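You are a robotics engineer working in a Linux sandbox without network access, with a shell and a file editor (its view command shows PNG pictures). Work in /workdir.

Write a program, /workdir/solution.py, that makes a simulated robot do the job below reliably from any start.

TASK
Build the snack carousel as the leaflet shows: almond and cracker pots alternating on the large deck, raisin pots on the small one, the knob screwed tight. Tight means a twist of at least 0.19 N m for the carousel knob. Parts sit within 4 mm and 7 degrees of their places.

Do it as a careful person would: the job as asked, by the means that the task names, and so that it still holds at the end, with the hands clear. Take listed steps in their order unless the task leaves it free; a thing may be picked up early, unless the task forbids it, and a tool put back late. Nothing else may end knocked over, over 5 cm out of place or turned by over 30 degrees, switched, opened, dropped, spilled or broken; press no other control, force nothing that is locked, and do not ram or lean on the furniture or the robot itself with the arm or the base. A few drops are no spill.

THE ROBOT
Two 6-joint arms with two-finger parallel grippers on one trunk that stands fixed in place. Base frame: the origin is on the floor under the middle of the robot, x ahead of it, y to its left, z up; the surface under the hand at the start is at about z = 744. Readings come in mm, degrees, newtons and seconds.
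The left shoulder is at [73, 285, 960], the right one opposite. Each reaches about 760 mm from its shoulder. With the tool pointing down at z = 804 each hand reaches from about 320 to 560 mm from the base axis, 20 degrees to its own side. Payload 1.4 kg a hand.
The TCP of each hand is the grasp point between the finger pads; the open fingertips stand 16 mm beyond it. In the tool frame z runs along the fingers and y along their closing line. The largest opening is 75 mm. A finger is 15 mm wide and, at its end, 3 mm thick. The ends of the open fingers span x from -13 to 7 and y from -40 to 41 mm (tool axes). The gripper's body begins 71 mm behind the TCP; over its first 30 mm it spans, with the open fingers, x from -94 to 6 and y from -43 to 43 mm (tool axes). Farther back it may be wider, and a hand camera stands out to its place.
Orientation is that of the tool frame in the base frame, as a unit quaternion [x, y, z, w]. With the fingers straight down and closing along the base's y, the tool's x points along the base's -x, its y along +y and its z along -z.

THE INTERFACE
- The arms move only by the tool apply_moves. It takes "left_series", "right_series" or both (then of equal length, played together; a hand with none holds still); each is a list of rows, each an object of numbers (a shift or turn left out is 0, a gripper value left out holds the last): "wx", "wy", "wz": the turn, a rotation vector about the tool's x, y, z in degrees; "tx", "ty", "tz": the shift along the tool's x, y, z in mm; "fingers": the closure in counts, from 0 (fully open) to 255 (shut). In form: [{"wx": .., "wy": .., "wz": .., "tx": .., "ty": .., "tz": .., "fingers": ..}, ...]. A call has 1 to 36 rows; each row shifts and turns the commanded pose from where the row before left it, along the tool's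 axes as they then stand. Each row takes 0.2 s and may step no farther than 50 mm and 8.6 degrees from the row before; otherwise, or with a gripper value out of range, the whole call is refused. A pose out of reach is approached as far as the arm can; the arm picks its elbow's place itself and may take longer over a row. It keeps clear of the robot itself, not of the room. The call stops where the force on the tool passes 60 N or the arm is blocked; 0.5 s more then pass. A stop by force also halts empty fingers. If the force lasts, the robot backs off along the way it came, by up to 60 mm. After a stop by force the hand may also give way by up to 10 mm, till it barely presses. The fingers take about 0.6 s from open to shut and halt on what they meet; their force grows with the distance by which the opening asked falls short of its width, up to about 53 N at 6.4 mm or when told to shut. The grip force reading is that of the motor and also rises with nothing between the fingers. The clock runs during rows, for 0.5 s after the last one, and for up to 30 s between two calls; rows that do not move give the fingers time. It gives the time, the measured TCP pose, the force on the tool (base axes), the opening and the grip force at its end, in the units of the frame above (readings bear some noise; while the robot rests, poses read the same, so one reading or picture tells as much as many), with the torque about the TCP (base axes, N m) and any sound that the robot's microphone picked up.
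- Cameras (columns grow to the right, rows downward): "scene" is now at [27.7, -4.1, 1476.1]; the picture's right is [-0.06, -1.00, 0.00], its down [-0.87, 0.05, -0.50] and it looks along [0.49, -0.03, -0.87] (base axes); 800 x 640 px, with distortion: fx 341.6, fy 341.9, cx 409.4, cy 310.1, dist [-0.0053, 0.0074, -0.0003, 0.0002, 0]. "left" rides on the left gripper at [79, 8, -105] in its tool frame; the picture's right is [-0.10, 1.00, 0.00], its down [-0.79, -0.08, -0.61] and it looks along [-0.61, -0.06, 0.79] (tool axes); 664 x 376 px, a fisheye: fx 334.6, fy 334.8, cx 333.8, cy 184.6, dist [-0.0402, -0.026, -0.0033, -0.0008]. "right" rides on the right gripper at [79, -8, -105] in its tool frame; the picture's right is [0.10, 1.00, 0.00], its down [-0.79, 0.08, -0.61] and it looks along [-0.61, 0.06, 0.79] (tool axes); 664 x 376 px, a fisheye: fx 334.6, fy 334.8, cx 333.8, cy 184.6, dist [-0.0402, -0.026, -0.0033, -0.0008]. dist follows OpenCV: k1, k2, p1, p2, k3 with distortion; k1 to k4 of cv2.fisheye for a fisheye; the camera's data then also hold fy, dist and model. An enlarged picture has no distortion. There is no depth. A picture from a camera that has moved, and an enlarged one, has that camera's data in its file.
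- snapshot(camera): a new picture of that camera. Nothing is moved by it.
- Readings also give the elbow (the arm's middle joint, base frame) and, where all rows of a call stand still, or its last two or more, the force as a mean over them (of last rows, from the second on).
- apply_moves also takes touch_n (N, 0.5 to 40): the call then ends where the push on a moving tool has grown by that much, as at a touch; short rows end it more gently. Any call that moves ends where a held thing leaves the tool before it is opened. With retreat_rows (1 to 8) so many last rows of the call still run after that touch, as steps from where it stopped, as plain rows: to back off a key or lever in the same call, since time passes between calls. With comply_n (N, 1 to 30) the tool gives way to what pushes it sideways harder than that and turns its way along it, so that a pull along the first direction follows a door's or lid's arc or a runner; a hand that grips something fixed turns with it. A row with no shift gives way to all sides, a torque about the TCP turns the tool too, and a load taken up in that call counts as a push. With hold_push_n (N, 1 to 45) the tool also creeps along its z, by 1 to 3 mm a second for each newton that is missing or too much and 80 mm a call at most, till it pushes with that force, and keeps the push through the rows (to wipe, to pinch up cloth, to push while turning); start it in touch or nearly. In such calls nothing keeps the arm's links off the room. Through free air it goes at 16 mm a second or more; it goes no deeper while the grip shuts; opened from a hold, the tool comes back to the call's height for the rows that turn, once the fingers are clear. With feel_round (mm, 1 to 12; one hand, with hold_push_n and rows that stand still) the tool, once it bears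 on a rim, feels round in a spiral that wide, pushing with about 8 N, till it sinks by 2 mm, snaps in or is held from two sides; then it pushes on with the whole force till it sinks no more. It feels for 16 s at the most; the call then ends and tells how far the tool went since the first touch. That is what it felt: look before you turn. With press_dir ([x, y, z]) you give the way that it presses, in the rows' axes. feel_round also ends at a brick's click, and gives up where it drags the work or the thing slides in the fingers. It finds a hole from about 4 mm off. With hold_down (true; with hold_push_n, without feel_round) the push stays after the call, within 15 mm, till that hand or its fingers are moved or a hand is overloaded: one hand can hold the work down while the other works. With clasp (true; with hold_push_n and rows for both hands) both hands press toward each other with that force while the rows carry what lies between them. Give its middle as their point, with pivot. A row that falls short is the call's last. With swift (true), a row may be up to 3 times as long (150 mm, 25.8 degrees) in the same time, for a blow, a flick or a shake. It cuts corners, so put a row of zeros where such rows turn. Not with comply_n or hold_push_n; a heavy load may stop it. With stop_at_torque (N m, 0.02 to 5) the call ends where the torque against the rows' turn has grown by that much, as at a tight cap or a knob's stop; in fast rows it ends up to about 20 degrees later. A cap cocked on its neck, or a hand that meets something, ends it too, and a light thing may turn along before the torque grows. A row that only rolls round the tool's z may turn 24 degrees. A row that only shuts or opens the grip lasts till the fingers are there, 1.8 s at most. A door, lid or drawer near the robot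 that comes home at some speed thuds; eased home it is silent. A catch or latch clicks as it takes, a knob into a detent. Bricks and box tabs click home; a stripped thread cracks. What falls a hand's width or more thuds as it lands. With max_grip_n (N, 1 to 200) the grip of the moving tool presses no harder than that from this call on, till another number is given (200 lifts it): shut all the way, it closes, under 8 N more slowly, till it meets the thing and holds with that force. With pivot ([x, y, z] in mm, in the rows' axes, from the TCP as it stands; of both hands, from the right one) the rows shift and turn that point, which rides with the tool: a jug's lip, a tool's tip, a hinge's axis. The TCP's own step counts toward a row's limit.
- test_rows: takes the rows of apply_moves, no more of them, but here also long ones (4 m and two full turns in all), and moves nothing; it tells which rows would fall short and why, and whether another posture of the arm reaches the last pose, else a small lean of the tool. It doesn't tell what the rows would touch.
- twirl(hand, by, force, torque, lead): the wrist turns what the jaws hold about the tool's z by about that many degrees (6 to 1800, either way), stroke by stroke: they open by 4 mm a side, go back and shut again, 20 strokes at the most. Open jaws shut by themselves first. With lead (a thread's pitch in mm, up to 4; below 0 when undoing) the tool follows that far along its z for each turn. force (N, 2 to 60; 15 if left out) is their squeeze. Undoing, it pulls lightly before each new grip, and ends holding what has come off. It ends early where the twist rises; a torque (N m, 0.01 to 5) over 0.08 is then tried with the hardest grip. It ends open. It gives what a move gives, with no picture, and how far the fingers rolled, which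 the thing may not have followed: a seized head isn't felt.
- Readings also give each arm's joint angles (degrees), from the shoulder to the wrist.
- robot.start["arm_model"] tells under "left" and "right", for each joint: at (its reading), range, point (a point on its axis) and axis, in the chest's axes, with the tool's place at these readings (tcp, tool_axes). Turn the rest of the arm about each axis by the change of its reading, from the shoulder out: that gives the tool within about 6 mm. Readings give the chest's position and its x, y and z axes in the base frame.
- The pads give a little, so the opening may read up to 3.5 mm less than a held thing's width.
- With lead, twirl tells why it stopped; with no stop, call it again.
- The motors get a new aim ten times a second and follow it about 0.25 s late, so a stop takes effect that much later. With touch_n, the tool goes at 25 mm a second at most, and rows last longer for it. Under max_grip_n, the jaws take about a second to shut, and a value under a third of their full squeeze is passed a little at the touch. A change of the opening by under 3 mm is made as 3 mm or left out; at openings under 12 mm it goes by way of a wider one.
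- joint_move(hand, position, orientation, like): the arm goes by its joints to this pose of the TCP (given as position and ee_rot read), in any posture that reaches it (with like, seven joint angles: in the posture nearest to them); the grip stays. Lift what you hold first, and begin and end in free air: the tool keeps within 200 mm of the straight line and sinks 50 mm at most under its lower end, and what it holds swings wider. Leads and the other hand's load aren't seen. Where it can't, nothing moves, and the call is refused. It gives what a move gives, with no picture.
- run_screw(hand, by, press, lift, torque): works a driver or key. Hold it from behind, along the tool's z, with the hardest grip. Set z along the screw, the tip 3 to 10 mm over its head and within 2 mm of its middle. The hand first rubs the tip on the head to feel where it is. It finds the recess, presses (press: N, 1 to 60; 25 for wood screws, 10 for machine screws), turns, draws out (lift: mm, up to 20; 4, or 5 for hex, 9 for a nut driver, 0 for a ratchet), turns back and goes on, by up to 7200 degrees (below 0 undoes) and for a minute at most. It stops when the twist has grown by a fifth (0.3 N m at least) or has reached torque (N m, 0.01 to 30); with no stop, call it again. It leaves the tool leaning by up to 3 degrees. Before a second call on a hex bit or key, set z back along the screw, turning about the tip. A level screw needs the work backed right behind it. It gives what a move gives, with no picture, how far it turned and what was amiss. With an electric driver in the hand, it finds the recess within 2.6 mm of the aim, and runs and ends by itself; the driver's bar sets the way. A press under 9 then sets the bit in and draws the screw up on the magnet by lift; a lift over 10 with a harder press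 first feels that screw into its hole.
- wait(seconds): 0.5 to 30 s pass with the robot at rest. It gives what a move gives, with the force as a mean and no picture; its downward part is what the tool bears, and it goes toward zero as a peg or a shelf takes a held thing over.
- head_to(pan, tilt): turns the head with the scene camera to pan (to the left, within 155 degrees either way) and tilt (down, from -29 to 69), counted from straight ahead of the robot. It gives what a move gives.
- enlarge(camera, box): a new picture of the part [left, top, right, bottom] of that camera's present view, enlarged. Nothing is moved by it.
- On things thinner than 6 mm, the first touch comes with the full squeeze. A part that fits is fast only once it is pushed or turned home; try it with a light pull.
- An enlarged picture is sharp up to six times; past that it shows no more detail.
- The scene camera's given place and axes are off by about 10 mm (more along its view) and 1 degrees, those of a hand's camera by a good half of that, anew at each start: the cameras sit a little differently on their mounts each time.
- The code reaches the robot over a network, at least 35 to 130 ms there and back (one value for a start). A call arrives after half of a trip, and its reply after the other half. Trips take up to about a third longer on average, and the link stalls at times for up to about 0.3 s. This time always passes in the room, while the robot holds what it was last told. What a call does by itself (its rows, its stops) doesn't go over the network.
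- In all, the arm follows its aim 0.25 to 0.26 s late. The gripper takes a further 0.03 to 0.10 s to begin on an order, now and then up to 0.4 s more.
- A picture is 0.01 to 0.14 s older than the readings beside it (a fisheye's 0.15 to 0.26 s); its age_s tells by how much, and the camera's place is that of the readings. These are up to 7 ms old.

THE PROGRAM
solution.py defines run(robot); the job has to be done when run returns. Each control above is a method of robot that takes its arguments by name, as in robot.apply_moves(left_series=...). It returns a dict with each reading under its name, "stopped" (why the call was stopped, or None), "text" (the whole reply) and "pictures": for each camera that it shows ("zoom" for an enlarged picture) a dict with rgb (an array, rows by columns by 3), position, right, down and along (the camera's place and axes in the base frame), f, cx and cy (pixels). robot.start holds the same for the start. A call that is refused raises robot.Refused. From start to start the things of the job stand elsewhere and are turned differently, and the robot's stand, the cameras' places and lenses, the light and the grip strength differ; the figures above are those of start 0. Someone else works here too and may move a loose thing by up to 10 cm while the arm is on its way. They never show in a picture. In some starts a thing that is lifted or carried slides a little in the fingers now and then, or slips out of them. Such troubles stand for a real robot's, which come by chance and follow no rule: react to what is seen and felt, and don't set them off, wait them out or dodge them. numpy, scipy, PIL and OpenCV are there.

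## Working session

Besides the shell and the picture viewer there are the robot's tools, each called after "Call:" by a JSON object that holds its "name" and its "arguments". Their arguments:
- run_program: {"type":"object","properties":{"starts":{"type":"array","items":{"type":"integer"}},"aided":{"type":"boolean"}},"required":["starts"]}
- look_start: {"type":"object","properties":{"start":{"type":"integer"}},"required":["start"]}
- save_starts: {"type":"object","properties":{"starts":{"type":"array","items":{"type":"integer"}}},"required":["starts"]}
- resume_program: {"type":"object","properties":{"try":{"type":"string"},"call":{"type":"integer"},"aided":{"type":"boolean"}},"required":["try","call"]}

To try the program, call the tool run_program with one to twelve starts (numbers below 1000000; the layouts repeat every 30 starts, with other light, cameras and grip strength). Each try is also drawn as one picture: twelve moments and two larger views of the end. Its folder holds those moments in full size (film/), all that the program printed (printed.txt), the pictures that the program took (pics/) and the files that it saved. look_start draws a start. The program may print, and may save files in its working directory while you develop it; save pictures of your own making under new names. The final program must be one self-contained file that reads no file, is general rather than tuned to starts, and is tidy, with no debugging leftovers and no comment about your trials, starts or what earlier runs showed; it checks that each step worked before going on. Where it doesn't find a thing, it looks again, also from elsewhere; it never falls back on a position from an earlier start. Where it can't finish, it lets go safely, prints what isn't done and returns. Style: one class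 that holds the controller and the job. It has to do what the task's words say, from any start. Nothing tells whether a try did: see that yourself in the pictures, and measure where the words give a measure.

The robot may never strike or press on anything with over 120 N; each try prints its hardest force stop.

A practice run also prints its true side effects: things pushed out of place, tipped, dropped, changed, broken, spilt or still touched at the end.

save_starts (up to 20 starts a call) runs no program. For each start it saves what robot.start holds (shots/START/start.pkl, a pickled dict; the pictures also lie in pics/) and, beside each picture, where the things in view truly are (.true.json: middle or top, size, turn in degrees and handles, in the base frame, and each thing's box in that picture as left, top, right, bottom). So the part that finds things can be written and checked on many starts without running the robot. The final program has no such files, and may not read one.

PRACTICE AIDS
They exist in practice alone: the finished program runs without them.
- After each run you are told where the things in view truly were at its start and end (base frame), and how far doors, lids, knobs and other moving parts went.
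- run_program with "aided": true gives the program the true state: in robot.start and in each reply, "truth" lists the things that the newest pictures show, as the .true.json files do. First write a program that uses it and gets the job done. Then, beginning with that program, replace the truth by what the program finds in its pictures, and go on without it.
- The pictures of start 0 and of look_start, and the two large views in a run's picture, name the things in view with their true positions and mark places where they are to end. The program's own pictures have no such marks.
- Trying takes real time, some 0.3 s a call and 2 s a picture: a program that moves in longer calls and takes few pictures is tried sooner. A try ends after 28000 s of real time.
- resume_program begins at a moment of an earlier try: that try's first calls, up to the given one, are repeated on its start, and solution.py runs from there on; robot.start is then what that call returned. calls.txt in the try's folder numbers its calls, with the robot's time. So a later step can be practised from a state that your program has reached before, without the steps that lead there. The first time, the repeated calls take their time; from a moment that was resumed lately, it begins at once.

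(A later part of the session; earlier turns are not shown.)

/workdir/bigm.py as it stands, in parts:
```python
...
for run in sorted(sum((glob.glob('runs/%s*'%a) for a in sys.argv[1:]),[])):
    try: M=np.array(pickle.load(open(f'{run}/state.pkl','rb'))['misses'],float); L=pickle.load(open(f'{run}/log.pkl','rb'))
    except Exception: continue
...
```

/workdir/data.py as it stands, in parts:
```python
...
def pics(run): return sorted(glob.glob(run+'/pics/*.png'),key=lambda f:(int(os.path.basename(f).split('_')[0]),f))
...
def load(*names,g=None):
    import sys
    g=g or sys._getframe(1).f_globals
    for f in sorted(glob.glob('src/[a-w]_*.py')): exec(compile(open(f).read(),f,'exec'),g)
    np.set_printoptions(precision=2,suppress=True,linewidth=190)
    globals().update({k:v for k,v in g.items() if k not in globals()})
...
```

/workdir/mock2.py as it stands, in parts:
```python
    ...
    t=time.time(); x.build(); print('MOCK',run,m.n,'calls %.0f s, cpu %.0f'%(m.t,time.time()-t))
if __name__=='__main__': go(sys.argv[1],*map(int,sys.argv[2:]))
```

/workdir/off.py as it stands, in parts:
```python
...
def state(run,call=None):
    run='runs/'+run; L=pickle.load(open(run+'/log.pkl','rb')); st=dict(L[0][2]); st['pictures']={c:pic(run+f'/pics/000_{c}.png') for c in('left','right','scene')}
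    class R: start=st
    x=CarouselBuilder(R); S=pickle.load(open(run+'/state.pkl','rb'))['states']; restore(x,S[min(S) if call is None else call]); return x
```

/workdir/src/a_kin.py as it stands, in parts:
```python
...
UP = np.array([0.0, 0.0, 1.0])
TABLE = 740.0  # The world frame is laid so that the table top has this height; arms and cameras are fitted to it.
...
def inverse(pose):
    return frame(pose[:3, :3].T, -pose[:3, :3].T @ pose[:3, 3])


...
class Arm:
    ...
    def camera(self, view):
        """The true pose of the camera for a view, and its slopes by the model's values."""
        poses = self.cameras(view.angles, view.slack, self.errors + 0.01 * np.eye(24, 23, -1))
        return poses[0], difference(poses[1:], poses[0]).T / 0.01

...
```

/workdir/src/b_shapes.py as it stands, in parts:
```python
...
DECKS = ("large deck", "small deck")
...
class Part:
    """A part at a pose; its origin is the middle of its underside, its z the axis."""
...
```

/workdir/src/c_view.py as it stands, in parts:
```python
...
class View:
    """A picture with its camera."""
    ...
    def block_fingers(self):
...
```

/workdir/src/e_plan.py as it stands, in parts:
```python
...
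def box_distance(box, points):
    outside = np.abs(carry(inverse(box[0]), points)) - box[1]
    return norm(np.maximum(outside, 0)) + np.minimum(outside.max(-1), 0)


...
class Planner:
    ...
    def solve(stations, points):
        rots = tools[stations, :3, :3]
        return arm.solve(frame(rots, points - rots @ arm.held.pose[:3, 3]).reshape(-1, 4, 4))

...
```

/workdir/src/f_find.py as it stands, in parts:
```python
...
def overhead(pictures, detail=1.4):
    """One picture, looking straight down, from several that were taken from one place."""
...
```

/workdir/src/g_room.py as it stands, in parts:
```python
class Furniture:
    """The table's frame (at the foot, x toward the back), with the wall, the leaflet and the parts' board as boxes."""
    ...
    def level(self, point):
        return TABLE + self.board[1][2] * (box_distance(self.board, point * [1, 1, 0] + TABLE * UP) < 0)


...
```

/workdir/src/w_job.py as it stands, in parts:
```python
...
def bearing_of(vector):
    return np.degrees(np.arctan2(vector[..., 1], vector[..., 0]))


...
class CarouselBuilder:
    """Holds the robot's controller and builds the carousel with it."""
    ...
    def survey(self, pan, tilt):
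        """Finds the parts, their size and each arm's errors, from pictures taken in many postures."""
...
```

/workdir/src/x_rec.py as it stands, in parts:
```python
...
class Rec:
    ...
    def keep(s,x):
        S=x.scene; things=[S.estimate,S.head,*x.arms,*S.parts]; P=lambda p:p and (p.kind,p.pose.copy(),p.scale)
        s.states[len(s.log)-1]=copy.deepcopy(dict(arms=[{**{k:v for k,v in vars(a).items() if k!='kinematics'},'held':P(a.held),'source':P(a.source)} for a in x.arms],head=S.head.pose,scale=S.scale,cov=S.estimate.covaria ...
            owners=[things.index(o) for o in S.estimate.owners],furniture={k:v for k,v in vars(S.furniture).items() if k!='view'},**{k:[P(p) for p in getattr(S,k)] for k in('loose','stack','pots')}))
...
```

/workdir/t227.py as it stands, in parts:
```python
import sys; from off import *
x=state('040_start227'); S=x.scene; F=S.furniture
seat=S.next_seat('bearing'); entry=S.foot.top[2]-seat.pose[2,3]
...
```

```bash
cd /workdir && cat src/f_find.py; cat bench.py
```

```text
# ----------------------------------------------------------------- finding

AREA = np.array([[220, -740], [840, 700]], float)  # The part of the table that is searched.
BOARD = 9.0
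# Colours against white: log brightness, and red - green and green - blue as shares of the sum; then their spreads.
WHITE = (-0.1, 0.01, 0.01), (0.35, 0.03, 0.035)
BRASS = (-0.85, 0.12, 0.33), (0.4, 0.07, 0.1)
WALNUT = (-0.8, 0.16, 0.15), (0.35, 0.08, 0.1)
COLOURS = {  # Of a part's first drum, and of its last if that differs.
    "almond pot": [((-1.0, 0.22, 0.14), (0.35, 0.09, 0.1)), ((-1.0, 0.18, 0.15), (0.4, 0.07, 0.08))],
    "cracker pot": [((-0.3, 0.04, 0.29), (0.35, 0.055, 0.09)), ((-0.8, 0.14, 0.23), (0.45, 0.07, 0.1))],
    "raisin pot": [((-0.6, 0.11, -0.18), (0.4, 0.06, 0.08)), ((-1.35, 0.11, 0.08), (0.4, 0.06, 0.08))],
    "bearing": [((-0.4, 0.01, 0.01), (0.35, 0.035, 0.04)), BRASS],
    "knob": [WALNUT, BRASS], "collar": [BRASS], "large deck": [WALNUT], "small deck": [WALNUT],
    "foot": [WHITE], "long spacer": [WHITE], "short spacer": [WHITE],
}
POT_RESTS = {0: 0, 17: 0.03, 42: 0.08, 67: 0.08, 90: 0.04, 180: 0.15}
RESTS = {**dict.fromkeys(POTS, POT_RESTS), "knob": {0: 0, 68: 0.08, 180: 0}, "bearing": {0: 0, 17: 0.04},
         "collar": {0: 0, 22: 0.04, 34: 0.04}, "long spacer": {0: 0, 28: 0.08, 90: 0.02}, "short spacer": {0: 0, 28: 0.05, 90: 0.02}}


def overhead(pictures, detail=1.4):
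    """One picture, looking straight down, from several that were taken from one place."""
    tiles = [View(picture) for picture in pictures]
    eye = tiles[0].eye
    rows, columns = ((AREA[1] - AREA[0]) * detail).astype(int)
    cy, cx = (AREA[1] - eye[:2]) * detail
    view = View(dict(rgb=np.zeros((rows, columns, 3), np.float32), position=eye, right=[0, -1, 0], down=[-1, 0, 0],
                     along=-UP, f=(eye[2] - TABLE) * detail, cx=cx, cy=cy))
    corners = np.float32([[0.3, 0.2], [0.7, 0.2], [0.3, 0.8], [0.7, 0.8]] * view.size)
    view.blocked[:] = 1
    for tile in tiles:
        warp = cv2.getPerspectiveTransform(np.float32(tile.project(view.at_height(corners, TABLE))), corners)
        rgb, blocked = (cv2.warpPerspective(image, warp, view.size, borderValue=255) for image in (tile.rgb, tile.blocked))
        shown = blocked == 0
        shared = shown & (view.blocked == 0)
        gain = view.rgb[shared].mean(0, float) / rgb[shared].mean(0) if shared.any() else 1
        view.rgb[shown], view.blocked[shown] = gain * rgb[shown], 0
    view.blocked = cv2.dilate(view.blocked, np.ones((9, 9)))
    middle = view.rgb[::2, np.abs(AREA[1, 1] - np.arange(columns) / detail) < 250].reshape(-1, 3)
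    view.white = np.median(middle[middle[:, 2] >= np.percentile(middle[:, 2], 95)], 0)
    return view


def level_grid(height, step=4):
    """Points all over the searched area at one height."""
    return np.mgrid[AREA[0, 0]:AREA[1, 0]:step, AREA[0, 1]:AREA[1, 1]:step, height:height + 1].T[0]


def match_white(view, other):
    """Gives a view its white from one that has it, by the points of the table that both show."""
    points = level_grid(TABLE + BOARD / 2, 10)
    points = points[view.shows(points) & other.shows(points)][None]
    own, known = (sample(v.rgb, v.project(points))[0] + 1.0 for v in (view, other))
    view.white = other.white * np.median(own / known, 0)


def likeness(view, colour):
    """For every other pixel, how likely it has this colour rather than one that is common in the picture."""
    if not hasattr(view, "shades"):
        rgb = cv2.GaussianBlur(np.float32(view.rgb), (0, 0), 1.2)[::2, ::2] / np.float32(view.white) + 0.02
        total = rgb.sum(2)
        view.shades = np.dstack([np.log(total / 3), -np.diff(rgb) / total[..., None]])
        cell = np.array([0.08, 0.015, 0.02])
        bins = tuple(np.clip((view.shades - [-3, -0.3, -0.4]) / cell, 0, 63).astype(int).transpose(2, 0, 1))
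        counts = np.zeros((64, 64, 64))
        np.add.at(counts, tuple(index[view.blocked[::2, ::2] == 0][::2] for index in bins), 1)
        view.commonness = (ndimage.gaussian_filter(counts, (2.5, 1, 1)) / counts.sum() / cell.prod()).astype(np.float32)[bins]
    middle, spread = np.array(colour, np.float32)
    density = 80 * np.exp(-0.5 * np.square(view.shades - middle) @ spread ** -2)
    return density / (density + view.commonness + 6)


def kind_by_lid(pot, views, others):
    """Tells a large pot's kind by the hue of its lid, where top and flank face the cameras: brown or yellow."""
    _, _, bottom, top, radius, _, _ = pot.drums[0]
    outward = spin(UP, AROUND)[:, 0]
    points = carry(pot.pose, np.vstack([radius * outward + (bottom + top) / 2 * UP, 0.6 * radius * outward + top * UP]))
    normals = np.vstack([outward, 0 * outward + UP]) @ pot.pose[:3, :3].T
    rgb = np.vstack([sample(view.rgb, view.project(points))[
        view.shows_of(pot, points, others) & (angle_between(normals, view.eye - points) < 65)] / view.white for view in views])
    hues = np.degrees(np.arctan2(rgb @ [0, 1.73, -1.73], rgb @ [2, -1, -1]))
    return "cracker pot" if np.sum(hues > 40) > len(hues) / 2 else "almond pot"


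def models_of(kind, scales, levels, upright=False):
    """The part in every way that it may rest at these heights, each with a handicap for how seldom it does so."""
    models = []
    for (tilt, handicap), scale in itertools.product({0: 0}.items() if upright else RESTS.get(kind, {0: 0}).items(), scales):
        flat = tilt % 180 == 0
        turns = np.arange(0, 360 / (len(DRUMS[kind]) - 2), 5) if kind in DECKS else [0] if flat else np.arange(0, 360, 30 if tilt > 60 else 45)
        for turn, level in itertools.product(turns, levels[:1] if tilt % 90 else levels):
            part = Part(kind, frame(spin(UP, turn) @ spin([0, 1, 0], tilt)), scale)
            models.append((part.at(shifted(part.pose, (level - part.lowest) * UP)), handicap))
    return models


class Finder:
    """Looks for parts in several views, the first from overhead: colours tell where to try, edges decide."""

    def __init__(self, views, known, chance, level=None):
        self.views, self.known, self.chance, self.level = views, list(known), chance, level
        self.bases = []  # Known parts that others may lie on.
        self.grains = {view: cv2.GaussianBlur(view.grain, (0, 0), 2.1)[::2, ::2].copy() for view in views}
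        self.likeness = lru_cache(3 * len(views) + 1)(likeness)

    def like(self, view, colour, pixels):
        return sample(self.likeness(view, colour), pixels / 2)

    def seeds(self, models):
        """Places at which the colour or the round top of the part's first drum stands out, the best first."""
        model, above = models[0][0], self.views[0]
        points = np.stack([level_grid(height) for height in {8 * round(part.core[2] / 8) for part, _ in models}])
        votes, voters = np.zeros((2, *points.shape[:-1]))
        for view in self.views[::-1]:
            free = np.ones(view.blocked.shape, np.float32)
            for part in set(self.known) - set(self.bases):
                for corners in part.rims():
                    cv2.fillConvexPoly(free, cv2.convexHull(view.project(corners).astype(np.int32)), 0)
            pixels = view.project(points)
            weights = view.shows(points) * sample(cv2.erode(free, np.ones((7, 7))), pixels)
            votes += weights * self.like(view, COLOURS[model.kind][0], pixels)
            voters += weights
        near, wide = (ndimage.gaussian_filter(votes / (voters + 0.5), np.array([0, k, k]) * model.radius / 4) for k in (0.45, 1.2))
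        radius = model.radius * above.focal[0] / (above.eye[2] - model.core[2])
        offsets = np.mgrid[-int(radius) - 4:radius + 4, -int(radius) - 4:radius + 4].T
        circle = np.abs(norm(offsets) - radius) < 2.5
        roundness = sum(cv2.filter2D(above.grain[..., i], -1, doubled(unit(offsets))[..., i] * circle / circle.sum()) for i in (0, 1))
        merit = near - wide + weights * np.sqrt(near) * sample(cv2.dilate(roundness, np.ones((7, 7))), pixels)
        chance = self.chance(points)
        merit = np.where(chance > 0, merit * chance, -1)
        while merit.max() > -1:
            seed = points.reshape(-1, 3)[merit.argmax()]
            yield seed
            merit[norm(np.cross(points - seed, unit(seed - above.eye))) < np.clip(1.3 * model.radius, 20, 60)] = -1

    def rate(self, part, views, shifts=np.zeros((1, 3))):
        """How well edges and colours agree with the part at each of these shifts."""
        total, weight = np.zeros(len(shifts)), 0.3
        for view in views:
            edges = Edges.of(view, part, 0, self.known, 5)
            if len(edges.points) < 6:
                continue
            moves = np.tensordot(shifts, edges.flow, (1, 1))
            pixels = edges.pixels + moves
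            grain = sample(self.grains[view], pixels / 2) if len(shifts) > 1 else sample(view.grain, pixels)
            agreement = np.average(np.einsum("spk,pk->sp", grain, doubled(edges.normals)), 1, edges.trust)
            drums = part.drums[edges.drums]
            cores = carry(part.pose, np.column_stack([drums[:, :2], drums[:, 2:4].mean(1)]))
            inner = view.project(0.75 * edges.points + 0.25 * cores) + moves
            first, last = (self.like(view, COLOURS[part.kind][i], inner) for i in (0, -1))
            colour = np.average(np.where(edges.drums < len(part.drums) - 1, first, last), 1, np.sqrt(edges.trust))
            total += edges.share_in_view * (agreement + 0.5 * colour)
            weight += edges.share_in_view
        return total / weight

    def fits_in(self, part, shifts=0):
        """How readily the part is believed to be there, and at that height."""
        chance = np.minimum(self.chance(part.top + shifts), self.chance(part.on_axis(0) + shifts)) > 0
        return chance * (1 - 0.2 * (abs(self.level(part.middle + shifts) - part.lowest) > 5)
                         if self.level and abs((part.tilt + 45) % 90 - 45) < 5 else 1)

    def best_near(self, seed, models):
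        """The rating and the best fit of any of these models whose first drum lies near the seed."""
        above = self.views[0]
        around = seed + np.mgrid[-20:21:20, -20:21:20, -20:21:20].reshape(3, -1).T
        views = [above, *sorted(self.views[1:], key=lambda view: -view.shows(around).mean() / norm(view.eye - seed))[:4]]
        shifts = np.mgrid[-42:43:3, -42:43:3, :1].reshape(3, -1).T
        shifts = shifts[norm(shifts) < models[0][0].radius + 3]
        tried, fits = [], []
        for model, handicap in models:
            part = model.at(shifted(model.pose, above.at_height(above.project(seed), model.core[2]) - model.core))
            ratings = self.rate(part, views, shifts) * self.fits_in(part, shifts)
            tried.append((ratings.max() - handicap, part.at(shifted(part.pose, shifts[ratings.argmax()])), handicap))
        for _, part, handicap in sorted(tried, key=lambda entry: -entry[0])[:12]:
            if len(fits) >= 4 and max(rating for rating, _ in fits) > 0.72:
                break
            for spread in [[8, 8, 3, 10, 10, 10]] * 2 if handicap else [[8, 8, 1, 0, 0, 10]]:
                part = fit_part(part, views, spread, (5, 3, 2, 2), self.known)
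            whole = np.all(self.chance(0.8 * np.vstack(list(part.rims())) + 0.2 * part.middle) > 0)
            rating = self.rate(part, views)[0]
            mistaken = part.kind in POTS[:2] and kind_by_lid(part, views, self.known) != part.kind
            fits.append((rating * self.fits_in(part) * (whole and not mistaken) - handicap, part))
        return max(fits, key=lambda entry: entry[0])

    def find(self, models, count, sure, least, spare_seeds=9):
        """Up to so many parts that look like one of the models, with their ratings."""
        found, fits = {}, []

        def accept(bar):
            for rating, part in sorted(fits, key=lambda entry: -entry[0]):
                apart = all(other.distance(part.middle) > 0.3 * min(part.radius, part.height) for other in self.known)
                if rating > bar and apart and len(found) < count:
                    found[part] = rating
                    self.known.append(part)

        for seed in itertools.islice(self.seeds(models), count + spare_seeds):
            fits.append(self.best_near(seed, models))
            accept(sure)
            if len(found) == count:
                break
        accept(least)
        print('  find', models[0][0].kind, ' '.join('%.2f/%d%s' % (r, p.tilt, '*' * (p in found)) for r, p in fits if r > 0.5))  #D
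        return found


"""helpers: surveyed state + its views + truth in the believed frame"""
from findtest import *; from off import state
import off
for k,v in vars(off).items():
    if not k.startswith('__'): globals()[k]=v
import findtest; vars(findtest).update({k:v for k,v in vars(off).items() if not k.startswith('__')})
def setup(run):
    x=state(run); end=min(pickle.load(open('runs/'+run+'/state.pkl','rb'))['states']); y,V=recorded('runs/'+run,end+1); S=x.scene
    top=overhead(V['scene'][:3]); top.carrier=S.head; top.pose=S.head.pose; views=[top]
    for a in x.arms:
        for v in V[a.side]:
            v.carrier=a; v.pose=a.camera(v)[0]; v.block_fingers(); match_white(v,top); views.append(v)
    T=truth(int(run.split('start')[1])%30)
    P=[(p,min([t for t in T if KIND.get(t['name'],t['name'])==p.kind] or T,key=lambda t:norm(np.array(t['centre'])-p.middle))) for p in S.loose]
    A=np.array([p.middle for p,t in P]); B=np.array([t['centre'] for p,t in P]); w=np.ones(len(A))
    for _ in range(6):
        a,b=np.average(A,0,w),np.average(B,0,w); R=Rotation.align_vectors(A-a,B-b,w)[0]; D=A-a-R.apply(B-b); w=1/(1+norm(D)**2/4)**2
    T=[dict(t,kind=KIND.get(t['name'],t['name']),at=a+R.apply(np.array(t['centre'])-b)) for t in T]
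    return x,views,[t for t in T if t['kind'] in COUNTS]
def crops(views,point,parts,size=70,n=5,px=270):
    ims=[]
    for v in [views[0],*sorted([v for v in views[1:] if v.shows(point[None],25)[0]],key=lambda v:norm(v.eye-point))][:n]:
        c=v.project(point); k=px/(2*size*v.pixels_per_mm(point)); M=np.array([[k,0,px/2-k*c[0]],[0,k,px/2-k*c[1]]]); im=cv2.warpAffine(np.clip(v.rgb,0,255).astype(np.uint8),M,(px,px),flags=cv2.INTER_CUBIC)
        for p in parts:
            if p.distance(point)<size:
                for u in Edges.of(v,p,0,parts).pixels: cv2.circle(im,tuple((M@[*u,1]).round().astype(int).tolist()),1,(0,255,255),-1)
        ims.append(im)
    return ims+[ims[0]*0]*(n-len(ims))
```

```bash
cd /workdir && sed -n '/^class Kinematics/,$p' src/a_kin.py; cat src/d_estimate.py; sed -n '/^class View/,/def project/p' src/c_view.py; sed -n '/^def support/,/^def fit_mount/p' src/c_view.py
```

```text
class Kinematics:
    """Closed-form kinematics of one arm. Joints: yaw, shoulder, elbow, wrist pitch, wrist yaw, roll."""

    def __init__(self, side, model, chest):
        point, axis = np.array(model["point"]) + chest, np.array(model["axis"])
        self.sign = 1.0 if side == "right" else -1.0
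        self.limits = np.delete(np.array(model["range"]), 2, axis=0)
        self.base = np.append(point[0, :2], point[1, 2])
        self.shoulder = norm(point[1] - self.base)
        self.upper = norm(point[3] - point[1])
        self.fore = norm(point[4] - point[3])
        self.bend = np.radians(model["at"][3] - angle_between(point[3] - point[1], point[4] - point[3]))
        wrist = point[5] + axis[5] * np.dot(point[6] - point[5], axis[5])
        self.link = norm(wrist - point[4])
        self.wrist_in_tool = np.array(model["tool_axes"]) @ (wrist - chest - model["tcp"])

    def solve(self, poses):
        """Joint angles for many poses, and how far the elbow is from being stretched (degrees)."""
        rot, z = poses[:, :3, :3], poses[:, :3, 2]
        wrist = poses[:, :3, 3] + rot @ self.wrist_in_tool
        yaw = np.arctan2(wrist[:, 1] - self.base[1], wrist[:, 0] - self.base[0])
        out = np.stack([np.cos(yaw), np.sin(yaw), 0 * yaw], 1)
        side = np.cross(UP, out)
        sideways = np.sum(z * side, 1)
        link = unit(z - sideways[:, None] * side)
        pitch = np.arctan2(np.sum(link * out, 1), link[:, 2]) % (2 * np.pi)
        knuckle = wrist - self.link * link - self.base
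        ahead, high = np.sum(knuckle * out, 1) - self.shoulder, knuckle[:, 2]
        cosine = (ahead ** 2 + high ** 2 - self.upper ** 2 - self.fore ** 2) / (2 * self.upper * self.fore)
        fold = np.arccos(np.clip(cosine, -1, 0.94))
        lift = np.arctan2(ahead, high) - np.arctan2(self.fore * np.sin(fold), self.upper + self.fore * np.cos(fold))
        rest_x = np.cross(side, link)
        roll = np.arctan2(np.sum(np.cross(rest_x, rot[:, :, 0]) * z, 1), np.sum(rest_x * rot[:, :, 0], 1))
        joints = np.stack([self.sign * yaw, lift, fold + self.bend, pitch - lift - fold - self.bend,
                           np.pi / 2 - self.sign * np.arcsin(np.clip(sideways, -1, 1)), self.sign * roll], 1)
        return np.degrees(joints), np.degrees(fold) - 200 * np.maximum(cosine - 0.94, 0)

    def chain(self, joints):
        """Tool poses for many joint angles, and the places of shoulder, elbow, knuckle, wrist and the wrist's motor."""
        yaw, lift, fold, pitch, swing, roll = np.radians(joints).T[..., None]
        out = np.hstack([np.cos(yaw), self.sign * np.sin(yaw), 0 * yaw])
        side = np.cross(UP, out)

        def ray(angle):
            return np.sin(angle) * out + np.cos(angle) * UP

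        link = ray(lift + fold + pitch)
        rest_x = np.cross(side, link)
        steps = [self.shoulder * out, self.upper * ray(lift), self.fore * ray(lift + fold - self.bend), self.link * link, -68 * rest_x]
        places = self.base + np.cumsum(np.stack(steps, 1), 1)
        z = np.sin(swing) * link + self.sign * np.cos(swing) * side
        x = np.cos(roll) * rest_x + self.sign * np.sin(roll) * np.cross(z, rest_x)
        rot = np.stack([x, np.cross(z, x), z], 2)
        return frame(rot, places[:, 3] - rot @ self.wrist_in_tool), places

    def outreach(self, joints):
        """How far the wrist is from the first joint's axis. Close to it, the arm would swing round."""
        angles = np.cumsum(np.radians(joints[:, 1:4]), 1) - [0, self.bend, 0]
        return self.shoulder + np.sin(angles) @ [self.upper, self.fore, self.link]

    def torques(self, joints, load):
        """What the weight of the links and of a load (kg) puts on the four middle joints, in N m."""
        poses, places = self.chain(joints)
        shoulder, elbow, knuckle, wrist, _ = places.transpose(1, 0, 2)
        x, _, z, tip = poses[:, :3].transpose(2, 0, 1)
        side = unit(np.cross(UP, shoulder - self.base))
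        masses = [(1.3, (shoulder + elbow) / 2), (1.0, (elbow + knuckle) / 2), (0.4, 0.3 * knuckle + 0.7 * wrist),
                  (1.1, wrist + 64 * z + 6 * x), (load, tip)]
        levers = np.stack([sum(mass * (place - places[:, i]) for mass, place in masses[i:]) for i in range(4)], 1)
        axes = np.stack([side, side, side, self.sign * unit(np.cross(side, z))], 1)
        return np.sum(np.cross(levers, -0.00981 * UP) * axes, 2)


class Arm:
    """What one arm reads and was told, with a model of how far it truly is from that.

    The model's values: shift and turn of the arm's base, joint offsets, sag per torque, play of the
    first joint, and shift and turn of the camera on its mount."""

    TYPICAL = np.r_[0, 0, 0, 0, -0.9, 0, 0, 0, 0.7, 0, 0, 0, 0.06, -0.1, 0.97, 1.35, -0.12, np.zeros(6)]
    SPREAD = np.r_[[15] * 3, [0.7] * 3, [1] * 3, [2.5] * 3, 0.1, 0.15, 0.4, 0.5, 0.06, [0.7] * 3, [0.2] * 3]
    WANDER = np.r_[np.zeros(6), [0.04] * 3, [0.08] * 3, np.zeros(11)]
    FRICTION = np.array([0.14, 0.3, 0.1, 0.07, 0.12, 0.17])  # Degrees by which each joint stops short.
    GIVE = np.array([0.716, 0.716, 5.73, 5.73])  # Degrees by which the four middle joints yield to 1 N m of a load.
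    BIAS_LIMITS = np.array([0.5, 0.8, 0.8, 3, 1.5, 1.5])

    def __init__(self, side, start):
        self.side = side
        self.kinematics = Kinematics(side, start["arm_model"][side], np.array(start["chest position"]))
        self.errors = self.TYPICAL.copy()
        self.angles = self.held = self.source = None
        self.slack = self.lead = self.bias = self.load = self.heft = self.drift = 0.0
        self.barred = np.zeros((0, 6))  # Joint angles at which the robot has halted the arm before its own body.
        self.read(start)
        self.command = self.reading
        self.mount = inverse(self.reading) @ View(start["pictures"][side]).pose

    def read(self, reply):
        self.reading = frame(Rotation.from_quat(reply[self.side + "_ee_rot"]).as_matrix(), reply[self.side + "_position"])
        self.width = reply[self.side + "_width"]
        self.torque = np.array(reply[self.side + "_wrist_torque"])
        self.force = np.array(reply[self.side + "_ft_force"])
        angles = np.delete(reply[self.side + "_joint angles"], 2)
        # The angles come rounded; the tool's pose gives the finer digits.
        poses = self.kinematics.chain(angles + 0.1 * np.eye(7, 6, -1))[0]
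        weights = np.array([1, 1, 1, 0.6, 0.6, 0.6])
        slopes = difference(poses[1:], poses[0]) / 0.1 * weights
        angles += np.linalg.solve(slopes @ slopes.T + 3 * np.eye(6), slopes @ (difference(self.reading, poses[0]) * weights))
        if self.angles is not None:
            self.slack = np.clip(self.slack + (angles[0] - self.angles[0]) / 0.11, -1, 1)
        self.angles = angles

    def adjust(self, change):
        self.errors = self.errors + change

    def deviation(self, joints, errors, slack):
        """How far the true joint angles lie from the read ones."""
        sag = errors[..., 12:16] * self.kinematics.torques(joints, self.load)
        return errors[..., 6:12] + np.column_stack([errors[..., 16] * slack + 0 * sag[:, 0], sag, 0 * sag[:, 0]])

    def cameras(self, angles, slack, errors):
        """True poses of the hand's camera at these readings, for many values of the model."""
        joints = angles + errors[:, 6:12]
        tools = self.kinematics.chain(angles + self.deviation(joints, errors, slack))[0]
        bases = shifted(turn_about(self.kinematics.base, rotation(errors[:, 3:6])), errors[:, :3])
        return bases @ tools @ frame(rotation(errors[:, 20:]) @ self.mount[:3, :3], self.mount[:3, 3] + errors[:, 17:20])

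    def camera(self, view):
        """The true pose of the camera for a view, and its slopes by the model's values."""
        poses = self.cameras(view.angles, view.slack, self.errors + 0.01 * np.eye(24, 23, -1))
        return poses[0], difference(poses[1:], poses[0]).T / 0.01

    @property
    def base(self):
        return nudge(self.kinematics.base, self.errors[:6])

    @property
    def lens(self):
        """The camera's true pose in the tool frame."""
        return nudge(self.mount[:3, 3], self.errors[17:]) @ self.mount

    @property
    def joints(self):
        return self.angles + self.deviation(self.angles[None] + self.errors[6:12], self.errors, self.slack)[0]

    @property
    def tool(self):
        return self.chain(self.joints[None])[0][0]

    @property
    def carried(self):
        """The held part as it is in the room."""
        return self.held.at(self.tool @ self.held.pose)

    def spans(self, part):
        """Whether the fingers stand as far apart as this part is wide."""
        return abs(self.width + 1 - part.girth) < 4

    def chain(self, joints):
        poses, places = self.kinematics.chain(joints)
        return self.base @ poses, carry(self.base, places)

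    def solve(self, poses):
        """True joint angles for true tool poses, and the room left to the nearest limit (degrees)."""
        joints, fold = self.kinematics.solve(inverse(self.base) @ poses)
        low, high = self.kinematics.limits.T
        offsets = self.errors[6:12]
        room = np.minimum(joints - low - np.maximum(offsets, 0), high + np.minimum(offsets, 0) - joints).min(1)
        return joints, np.minimum(room - 2, (fold - 22) / 2)

    def give(self, joints, load):
        """The degrees by which the joints yield to a load (kg)."""
        return np.pad(self.GIVE * (self.kinematics.torques(joints, load) - self.kinematics.torques(joints, 0))[0], 1)

    def learn(self, expected):
        """Puts what a move through free air has missed by down to the held part's weight, and half of the rest to the joints."""
        miss = self.angles - expected
        if self.held:
            give = self.give(self.angles[None], self.held.mass)
            extra = np.clip(give @ miss / (give @ give + 1.7), 0.3 - self.heft, 2.3 - self.heft)
            self.heft, miss = self.heft + extra, miss - extra * give
        self.bias = np.clip(self.bias - miss / 2, -self.BIAS_LIMITS, self.BIAS_LIMITS)

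    def nearest_joints(self, tools):
        """True joint angles for these poses. Where a joint meets its limit, the tool keeps its place and leans a little."""
        limits = (self.kinematics.limits + [1.5, -1.5]).T + self.errors[6:12]
        leaning = frame(self.chain(np.clip(self.solve(tools)[0], *limits))[0][:, :3, :3], tools[:, :3, 3])
        joints = np.clip(self.solve(leaning)[0], *limits)
        reached = self.chain(joints)[0]
        misses = difference(np.linalg.solve(tools, reached), np.eye(4))
        if norm(misses[:, :3]).max() > 20 or norm(misses[:, 3:]).max() > 15:
            raise Trouble("that is out of the arm's reach")
        return joints

    def commands(self, tools, press=0):
        """The poses to ask for so that the tool truly goes through these, pressing down with so many newtons,
        and the angles to expect at the end."""
        path, limits = self.nearest_joints(np.array(tools)), (self.kinematics.limits + [0.5, -0.5]).T
        aim, asked, rate = self.angles, [], 0.3 if press or self.load < 0 else 0.09
        for joints in path[:, None]:
            self.load += np.clip((self.heft * self.held.mass if self.held else 0) - press / 9.81 - self.load, -rate, rate)
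            last, aim = aim, (joints - self.deviation(joints, self.errors, self.slack))[0]
            self.lead = np.clip(self.lead + 4 * (aim - last), -self.FRICTION, self.FRICTION)
            asked.append(aim + self.lead + self.bias - self.give(joints, self.load))
        return self.kinematics.chain(np.clip(asked, *limits))[0], aim


# ---------------------------------------------------------------- estimate


class Head:
    """The scene camera's true pose."""

    SPREAD = np.array([15, 15, 25, 1.2, 1.2, 1.2])

    def __init__(self, pose):
        self.pose = pose

    def adjust(self, change):
        self.pose = nudge(self.pose[:3, 3], change) @ self.pose

    def camera(self, view):
        return self.pose, np.eye(6)


class Estimate:
    """One Kalman filter over the parts' size (percent), the cameras, the arms' errors and the parts' poses."""

    # No picture tells a part's shift, turn and size better than this, for the shapes are not exact.
    SHAPE_NOISE = np.diag(np.array([0.12, 0.12, 0.12, 0.15, 0.15, 0.15, 0.25]) ** 2)

    def __init__(self, scale):
        self.scale = scale
        self.owners, self.covariance = [], np.zeros((0, 0))
        self.enter(self, [4])

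    def slots(self, thing):
        return [i for i, owner in enumerate(self.owners) if owner is thing]

    def forget(self, thing):
        keep = [i for i, owner in enumerate(self.owners) if owner is not thing]
        self.owners, self.covariance = [self.owners[i] for i in keep], self.covariance[np.ix_(keep, keep)]

    def enter(self, thing, spread):
        self.forget(thing)
        self.owners += [thing] * len(spread)
        self.covariance = np.pad(self.covariance, (0, len(spread)))
        self.loosen(thing, spread)

    def loosen(self, thing, spread):
        """Allows that a thing has changed by about so much."""
        self.covariance[self.slots(thing), self.slots(thing)] += np.square(spread)

    def loosen_together(self, parts, shift, turn):
        """Allows that these parts have slid as one, and turned about the first one's axis, by about so much."""
        slots = sum((self.slots(part) for part in parts), [])
        turning = np.concatenate([np.r_[np.radians(np.cross(UP, part.middle - parts[0].middle)), UP] for part in parts])
        modes = np.vstack([shift * np.tile(np.eye(2, 6), len(parts)), turn * turning])
        self.covariance[np.ix_(slots, slots)] += modes.T @ modes

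    def enter_held(self, part, view, modes):
        """Takes in a part that rides with the view's camera, but for these shifts and turns."""
        self.enter(part, np.zeros(6))
        slots, spread = self.slots(part), np.eye(len(self.owners))
        spread[slots] -= self.link(view, part)[:6]
        self.covariance = spread @ self.covariance @ spread.T
        self.covariance[np.ix_(slots, slots)] += modes.T @ modes

    def adjust(self, change):
        growth = np.exp(change[0] / 100)
        self.scale *= growth
        for part in {owner for owner in self.owners if isinstance(owner, Part)}:
            part.pose, part.scale = shifted(part.pose, (part.pose[2, 3] - TABLE) * (growth - 1) * UP), self.scale

    def apply(self, change, view):
        for thing in dict.fromkeys(self.owners):
            thing.adjust(change[self.slots(thing)])
        view.pose, view.slopes = view.carrier.camera(view)

    def link(self, view, part):
        """How the part seems to shift, turn and grow in the view as the filter's values change."""
        link = np.zeros((7, len(self.owners)))
        link[:6, self.slots(part)] = np.eye(6)
        link[[2, 6], self.slots(self)] = (part.middle[2] - TABLE) / 100, 1
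        link[:6, self.slots(view.carrier)] = -view.slopes
        link[:3, self.slots(view.carrier)] -= np.radians(np.cross(view.slopes[3:].T, part.middle - view.eye)).T
        return link

    def best_guess(self, view, parts, hiding):
        """Of many changes that the filter finds likely, the one that puts the outlines on edges best."""
        found = [(part, Edges.of(view, part, 0, hiding, 7)) for part in parts]
        flows = []
        for part, edges in found:
            link, lever = self.link(view, part), edges.points - part.middle
            moves = link[:3].T + np.radians(np.cross(link[3:6].T, lever[:, None])) + link[6:].T * lever[:, None] / 100
            flows.append(moves @ edges.flow)
        sure = np.flatnonzero(np.concatenate([edges.trust for _, edges in found]) > 0.45)
        sure = sure[::len(sure) // 300 + 1]
        if len(sure) < 20:
            return np.zeros(len(self.owners))
        pixels = np.vstack([edges.pixels for _, edges in found])[sure]
        wanted = doubled(np.vstack([edges.normals for _, edges in found])[sure])
        variances, axes = np.linalg.eigh(self.covariance)
        root = axes * np.sqrt(np.maximum(variances, 0))
        mixes, sizes, modes = np.linalg.svd(root.T @ np.hstack(np.concatenate(flows)[sure]), full_matrices=False)
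        modes, swings = (sizes[:8, None] * modes[:8]).reshape(8, -1, 2), sizes[:8] / np.sqrt(len(sure)) + 1e-6
        random = np.random.default_rng(0)
        guesses = 1.3 * random.normal(size=(int(np.clip(60 * np.prod(np.hypot(1, swings / 2.5)), 200, 30000)), 8))
        for blur in (4, 2.5, 1.5):
            grain = cv2.GaussianBlur(view.grain * (view.blocked == 0)[..., None], (0, 0), blur)
            scores = np.concatenate([np.einsum("gpk,pk->g", sample(grain, pixels + np.tensordot(some, modes, 1)), wanted)
                                     for some in np.array_split(guesses, 10)])
            best = guesses[np.argsort(0.001 * np.sum(guesses ** 2, 1) - scores / len(sure))[:40]]
            guesses = (best + np.minimum(0.5 * blur / swings, 0.6) * random.normal(size=(60, *best.shape))).reshape(-1, 8)
        return root @ mixes[:, :8] @ best[0]

    def observe(self, view, parts, hiding, reaches=(4, 2, 2), search=False, least=0.45):
        """Corrects the filter by what the view shows of these parts, unless they fit badly. Tells whether it did."""
        change = np.zeros(len(self.owners))
        self.apply(change, view)
        parts = [part for part in parts if Edges.of(view, part, 0, hiding).trust.sum() > 8]
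        if not parts:
            return False
        if search:
            change = self.best_guess(view, parts, hiding)
            self.apply(change, view)
        for reach in reaches:
            found = [Edges.of(view, part, reach, hiding) for part in parts]
            sightings = [(edges, edges.slopes(part.middle), self.link(view, part))
                         for part, edges in zip(parts, found) if support([edges]) > 0.6 * least]
            step = 0 * change
            for _ in range(3):
                information, pull = 0 * self.covariance, 0 * change
                for edges, slopes, link in sightings:
                    weight, draw = edges.equations(slopes, link @ step)
                    eased = link.T @ np.linalg.inv(np.eye(7) + weight @ self.SHAPE_NOISE)
                    information += eased @ weight @ link
                    pull += eased @ draw
                covariance = np.linalg.solve(np.eye(len(change)) + self.covariance @ information, self.covariance)
                step = covariance @ (information @ change + pull) - change
            self.apply(step, view)
            change += step
        if support(found) < least:
            self.apply(-change, view)
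            return False
        self.covariance = (covariance + covariance.T) / 2
        return True


class View:
    """A picture with its camera."""

    def __init__(self, picture, carrier=None):
        self.rgb, self.carrier = picture["rgb"], carrier
        if isinstance(carrier, Arm):
            self.angles, self.slack, self.opening = carrier.angles, carrier.slack, carrier.width
        axes = np.stack([picture["right"], picture["down"], picture["along"]], 1)
        self.pose = frame(Rotation.from_matrix(axes).as_matrix(), picture["position"])
        self.focal = np.array([picture["f"], picture.get("fy", picture["f"])], float)
        self.middle = np.array([picture["cx"], picture["cy"]], float)
        self.fisheye = picture.get("model") == "fisheye"
        self.dist = np.array(picture.get("dist", np.zeros(5)), float)
        self.size = np.array(self.rgb.shape[1::-1])
        self.blocked = np.zeros(self.rgb.shape[:2], np.uint8)

    @property
    def eye(self):
        return self.pose[:3, 3]

    @cached_property
    def tones(self):
        """Brightness and two colour differences, the latter stressed so that shadows count less."""
        smooth = cv2.GaussianBlur(self.rgb.astype(np.float32), (0, 0), 0.8)
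        return smooth @ np.array([[1 / 3, 1, 0.4], [1 / 3, -1, 0.4], [1 / 3, 0, -0.8]], np.float32)

    @cached_property
    def grain(self):
        """Edge strength (0 to 1) times the cosine and sine of twice the edge normal's direction."""
        grain = np.zeros((*self.blocked.shape, 2), np.float32)
        for tone in self.tones.transpose(2, 0, 1):
            dx, dy = (cv2.Sobel(tone, cv2.CV_32F, i, 1 - i, scale=1 / 8) for i in (1, 0))
            grain[..., 0] += dx * dx - dy * dy
            grain[..., 1] += 2 * dx * dy
        grain = cv2.GaussianBlur(grain, (0, 0), 1.2)
        grain /= (np.hypot(grain[..., 0], grain[..., 1]) + (0.03 * (self.tones[..., 0] + 25)) ** 2)[..., None]
        return grain

    def project(self, points, pose=None):
def support(found):
    """The share of these outlines that lies on an edge."""
    return sum(edges.met for edges in found) / (sum(edges.trust.sum() for edges in found) + 4)


def edge_trust(kind, tags):
    """Glass, bright metal and the creases of plain parts show poor edges."""
    drum, edge, crease = tags.T
    trust = np.where(crease & (edge < BORE_TOP), 0.4, 1.0)
    if kind in POTS:
        trust[drum == 1] *= 0.2
    elif kind == "bearing":
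        trust = np.where((drum == 0) & np.isin(edge, (TOP, BORE_TOP)), 1.0, 0.5 * (drum < 2))
    elif kind == "knob":
        trust[crease == 1] = 0.15
    elif kind in DECKS:
        trust[(drum > 1) & (crease == 1)] = 0
        trust[drum < 2] *= 0.5
    return trust


def in_front_of(part, others, eye):
    others = [other for other in others if other is not part]
    if not others:
        return []
    sights = np.array([thing.middle - eye for thing in (part, *others)])
    spreads = np.degrees([np.hypot(thing.radius, thing.height / 2) for thing in (part, *others)] / norm(sights))
    return [others[i] for i in np.flatnonzero(angle_between(sights[1:], sights[0]) < spreads[1:] + spreads[0])]


def step_onto(found, about, moved, spread):
    """A shift and turn toward the edges; what has been moved so far is drawn to zero as the spread says."""
    step, prior = np.zeros(6), np.diag(np.maximum(spread, 1e-4) ** -2.0)
    slopes = [edges.slopes(about)[:, :6] for edges in found]
    for _ in range(3):
        terms = [edges.equations(slope, step) for edges, slope in zip(found, slopes)]
        step = np.linalg.solve(prior + sum(term[0] for term in terms), sum(term[1] for term in terms) - prior @ moved)
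    return step


def fit_part(part, views, spread, reaches, others=()):
    """A copy of the part moved onto its edges; spread tells how freely it may shift (mm) and turn (degrees)."""
    others = [other for other in others if other is not part]
    part, moved = part.at(part.pose), np.zeros(6)
    for reach in reaches:
        step = step_onto([Edges.of(view, part, reach, others) for view in views], part.middle, moved, spread)
        part.adjust(step)
        moved += step
    return part


def find_slide(part, tool, views, others):
    """A copy of a held part, slid and tipped between the pads to where the views show its edges.
    One view alone cannot tell which way a round part is tipped."""
    views = [view for view in views if Edges.of(view, part, 0, others, 7).share_in_view > 0.25]
    grid = np.mgrid[-15:16, -15:16].T
    shifts, tried = grid @ tool[:3, [0, 2]].T, []
    grains = [cv2.GaussianBlur(view.grain * (view.blocked == 0)[..., None], (0, 0), 0.6 * view.pixels_per_mm(part.middle))
              for view in views]
    for tip in np.linspace(-30, 30, 61 if part.kind in DECKS else 25) if len(views) > 1 else [0]:
        tipped = part.at(turn_about(carry(tool, 8 * UP), spin(tool[:3, 1], tip)) @ part.pose)
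        merit = -0.015 * max(len(views), 1) * np.hypot(norm(grid) / 10, tip / 20)
        for view, grain in zip(views, grains):
            edges = Edges.of(view, tipped, 0, others, 7)
            if len(edges.points):
                pixels = edges.pixels + np.tensordot(shifts, edges.flow, (2, 1))
                agreement = np.einsum("ijpk,pk,p->ij", sample(grain, pixels), doubled(edges.normals), edges.trust)
                merit += (0.2 * agreement + 0.8 * ndimage.maximum_filter(agreement, 3)) / (edges.trust.sum() + 8)
        tried.append((merit.max(), shifted(tipped.pose, shifts.reshape(-1, 3)[merit.argmax()])))
    return part.at(max(tried, key=lambda entry: entry[0])[1])


def fit_mount(views, mount):
```

```bash
cd /workdir && export OMP_NUM_THREADS=1 OPENBLAS_NUM_THREADS=1 && cat > replay.py <<'EOF'
"""replay.py RUN LASTCALL: replays the survey of a FINAL run from its pictures alone -> mk/RUN.pkl"""
import sys; from off import *
def replayed(run,last,like='040_start227'):
    st=dict(pickle.load(open('runs/'+like+'/log.pkl','rb'))[0][2]); st['pictures']={c:pic(f'runs/{like}/pics/000_{c}.png') for c in('left','right','scene')}
    class R: start=st
    x=CarouselBuilder(R); V={'zoom':[],'left':[],'right':[]}
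    for f in pics('runs/'+run)[3:]:
        n,c=os.path.basename(f)[:-4].split('_'); n=int(n)
        if n>last+1: break
        p=pic(f)
        if c!='zoom':
            a=getattr(x,c); q=a.kinematics.solve((View(p).pose@inverse(a.mount))[None])[0][0]
            a.slack=np.sign(q[0]-a.angles[0]); a.angles=q; p=View(p,a); p.pose=a.camera(p)[0]; p.block_fingers(); p.n=n
        V[c].append(p)
    return x,V
if __name__=='__main__':
    run=sys.argv[1]; x,V=replayed(run,int(sys.argv[2])); W={k:list(v) for k,v in V.items()}
    def tour(arm,points,count,*a,**k):
        out=W[arm.side][:count]; del W[arm.side][:count]; return out
    x.robot=Rec.__new__(Rec); x.robot.states={}; x.robot.log=[0]; x.robot.views={}
    x.call=lambda*a,**k:0; x.clear_view=lambda:0; x.overhead_view=lambda:overhead(V['zoom'][:3]); x.tour=tour
    x.survey(0,57); x.robot.keep(x); pickle.dump(x.robot.states[0],open(f'mk/{run}.pkl','wb')); S=x.scene; F=S.furniture
    print(run,'scale',S.scale,'foot',S.foot.pose[:3,3],S.foot.tilt,'levels',S.levels)
    print(' board',F.board[0][:3,3],bearing_of(F.board[0][:3,0]),F.board[1],'wall',F.wall,'front',F.front,'turn',bearing_of(F.pose[:3,0]))
    for p in S.loose: print('  ',p.kind,p.middle,'tilt %.0f lowest %.1f level %.1f'%(p.tilt,p.lowest,F.level(p.middle)))
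EOF
time python3 replay.py 039_start227 83
```

```text
  find foot 0.60/0*
  find large deck 0.90/0*
  find small deck 0.84/0*
  find raisin pot 1.02/0* 1.00/0* 0.50/0 0.59/0
  find cracker pot 0.97/0* 0.96/0* 0.97/0*
  find almond pot 0.85/0 0.83/0 0.74/0 0.57/0 0.53/0
calib 7 8 1.056209540001997
calib 11 19 1.0559559325700416
  find raisin pot 0.88/0* 0.85/0 0.77/90 0.83/38 0.83/6 0.59/97
  find cracker pot 1.05/0* 0.94/6* 1.07/0*
  find almond pot 0.86/7 0.91/0* 0.81/0 0.57/171 0.76/0
  find bearing 0.86/0
  find long spacer 0.89/0*
  find short spacer 0.91/0*
  find knob 0.72/0 0.52/0
  find collar 0.88/1*
  find raisin pot 0.85/0* 0.77/90* 0.83/38 0.59/97
  find almond pot 0.86/7* 0.81/0* 0.57/171 0.56/173 0.55/172
  find bearing 0.93/0*
  find knob 0.72/0*
supports large  0.79 small  0.71 raisin 0.82 cracke 0.84 cracke 0.78 cracke 0.85 almond 0.76 long s 0.87 short  0.89 collar 0.81 bearin 0.83
  find raisin pot 1.09/10* 0.81/90 0.53/171 0.64/99 0.81/90
  find almond pot 0.88/9* 0.81/0 0.58/169
  find almond pot 
  find knob 0.76/0
  find raisin pot 0.81/90 0.64/99 0.81/90*
  find almond pot 0.81/0*
  find knob 0.72/0*
039_start227 scale 1.0530748404253776 foot [466.3  22.5 739.9] 0.0 levels [740.  749.5]
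 board [ 452.4 -302.   740.1] 0.5 [110.9 205.9   9.5] wall -597 front -187 turn 0.0
   large deck [353.6 234.9 769.3] tilt 0 lowest 749.3 level 740.0
   small deck [463.3 479.  767.4] tilt 0 lowest 749.5 level 740.0
   raisin pot [ 454.5 -303.4  766.4] tilt 0 lowest 742.2 level 749.5
   cracker pot [ 434.8 -133.9  776.2] tilt 0 lowest 744.6 level 749.5
   cracker pot [ 538.4 -295.8  774.5] tilt 0 lowest 742.9 level 749.5
   cracker pot [ 534.5 -193.4  775.6] tilt 0 lowest 744.0 level 749.5
   almond pot [ 453.7 -220.7  775.1] tilt 0 lowest 743.5 level 749.5
   long spacer [ 364.3 -204.4  765.3] tilt 0 lowest 744.2 level 749.5
   short spacer [ 358.5 -109.   754.7] tilt 0 lowest 745.2 level 749.5
   collar [ 374.3 -412.2  745.1] tilt 0 lowest 740.1 level 749.5
   bearing [ 353.1 -165.1  750.6] tilt 0 lowest 744.3 level 749.5
   raisin pot [ 563.3 -501.5  766.4] tilt 10 lowest 739.0 level 749.5
   almond pot [ 536.5 -387.6  773.8] tilt 10 lowest 738.5 level 749.5
   raisin pot [ 293.5 -348.5  752.6] tilt 90 lowest 731.5 level 740.0
   almond pot [ 537.4 -100.8  776.5] tilt 0 lowest 744.9 level 749.5
   knob [ 441.5 -475.   761.1] tilt 0 lowest 740.0 level 749.5
real	2m45.972s
user	2m44.482s
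sys	0m1.738s
```

```bash
cd /workdir && export OMP_NUM_THREADS=1 OPENBLAS_NUM_THREADS=1; cat > lv.py <<'EOF'
import sys; from off import *
n=0
for run in sorted(glob.glob('runs/0[234]*_start*')):
    try:
        S=pickle.load(open(run+'/state.pkl','rb'))['states']; d=S[min(S)]
        if len(d['stack'])>1: continue
    except Exception as e: continue
    F=Furniture.__new__(Furniture); vars(F).update(d['furniture']); out=[]; n+=1
    for p in d['loose']:
        p=Part(*p)
        if p.kind in DECKS: continue
        flat=abs((p.tilt+45)%90-45)<5; inside=-box_distance((F.board[0],F.board[1]+500*UP),p.middle)
        m=p.lowest-(F.level(p.middle) if flat else TABLE)
        if abs(m)>2.5: out.append('%s/%d in%.0f %.1f'%(p.kind,p.tilt,inside,m))
    if out: print(run[5:],'; '.join(out))
print(n)
EOF
python3 lv.py
```

```text
021_start66 raisin pot/0 in-1 8.5
021_start76 cracker pot/0 in-2 8.4
021_start80 cracker pot/11 in-8 3.0
021_start83 raisin pot/16 in33 3.1; long spacer/0 in-17 -4.1
021_start86 raisin pot/0 in-40 8.2; cracker pot/0 in-48 8.3; cracker pot/0 in-48 8.4; almond pot/0 in-53 8.0; long spacer/0 in-22 9.0
024_start110 cracker pot/11 in-65 2.9; bearing/5 in-10 6.1; long spacer/0 in-47 9.7
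024_start40 collar/35 in0 -4.8
024_start82 raisin pot/0 in-1 9.2
027_start123 collar/0 in-1 8.5
027_start140 almond pot/9 in88 2.9
027_start143 cracker pot/92 in-58 -2.7
028_start133 cracker pot/9 in-4 3.5
029_start137 almond pot/3 in31 -2.6
031_start40 collar/35 in1 -4.8
033_start142 raisin pot/0 in-1 9.0
033_start70 collar/35 in-2 -5.8
038_start230 cracker pot/11 in-10 3.1; knob/0 in-1 9.7
040_start250 collar/37 in4 -6.8
58
```

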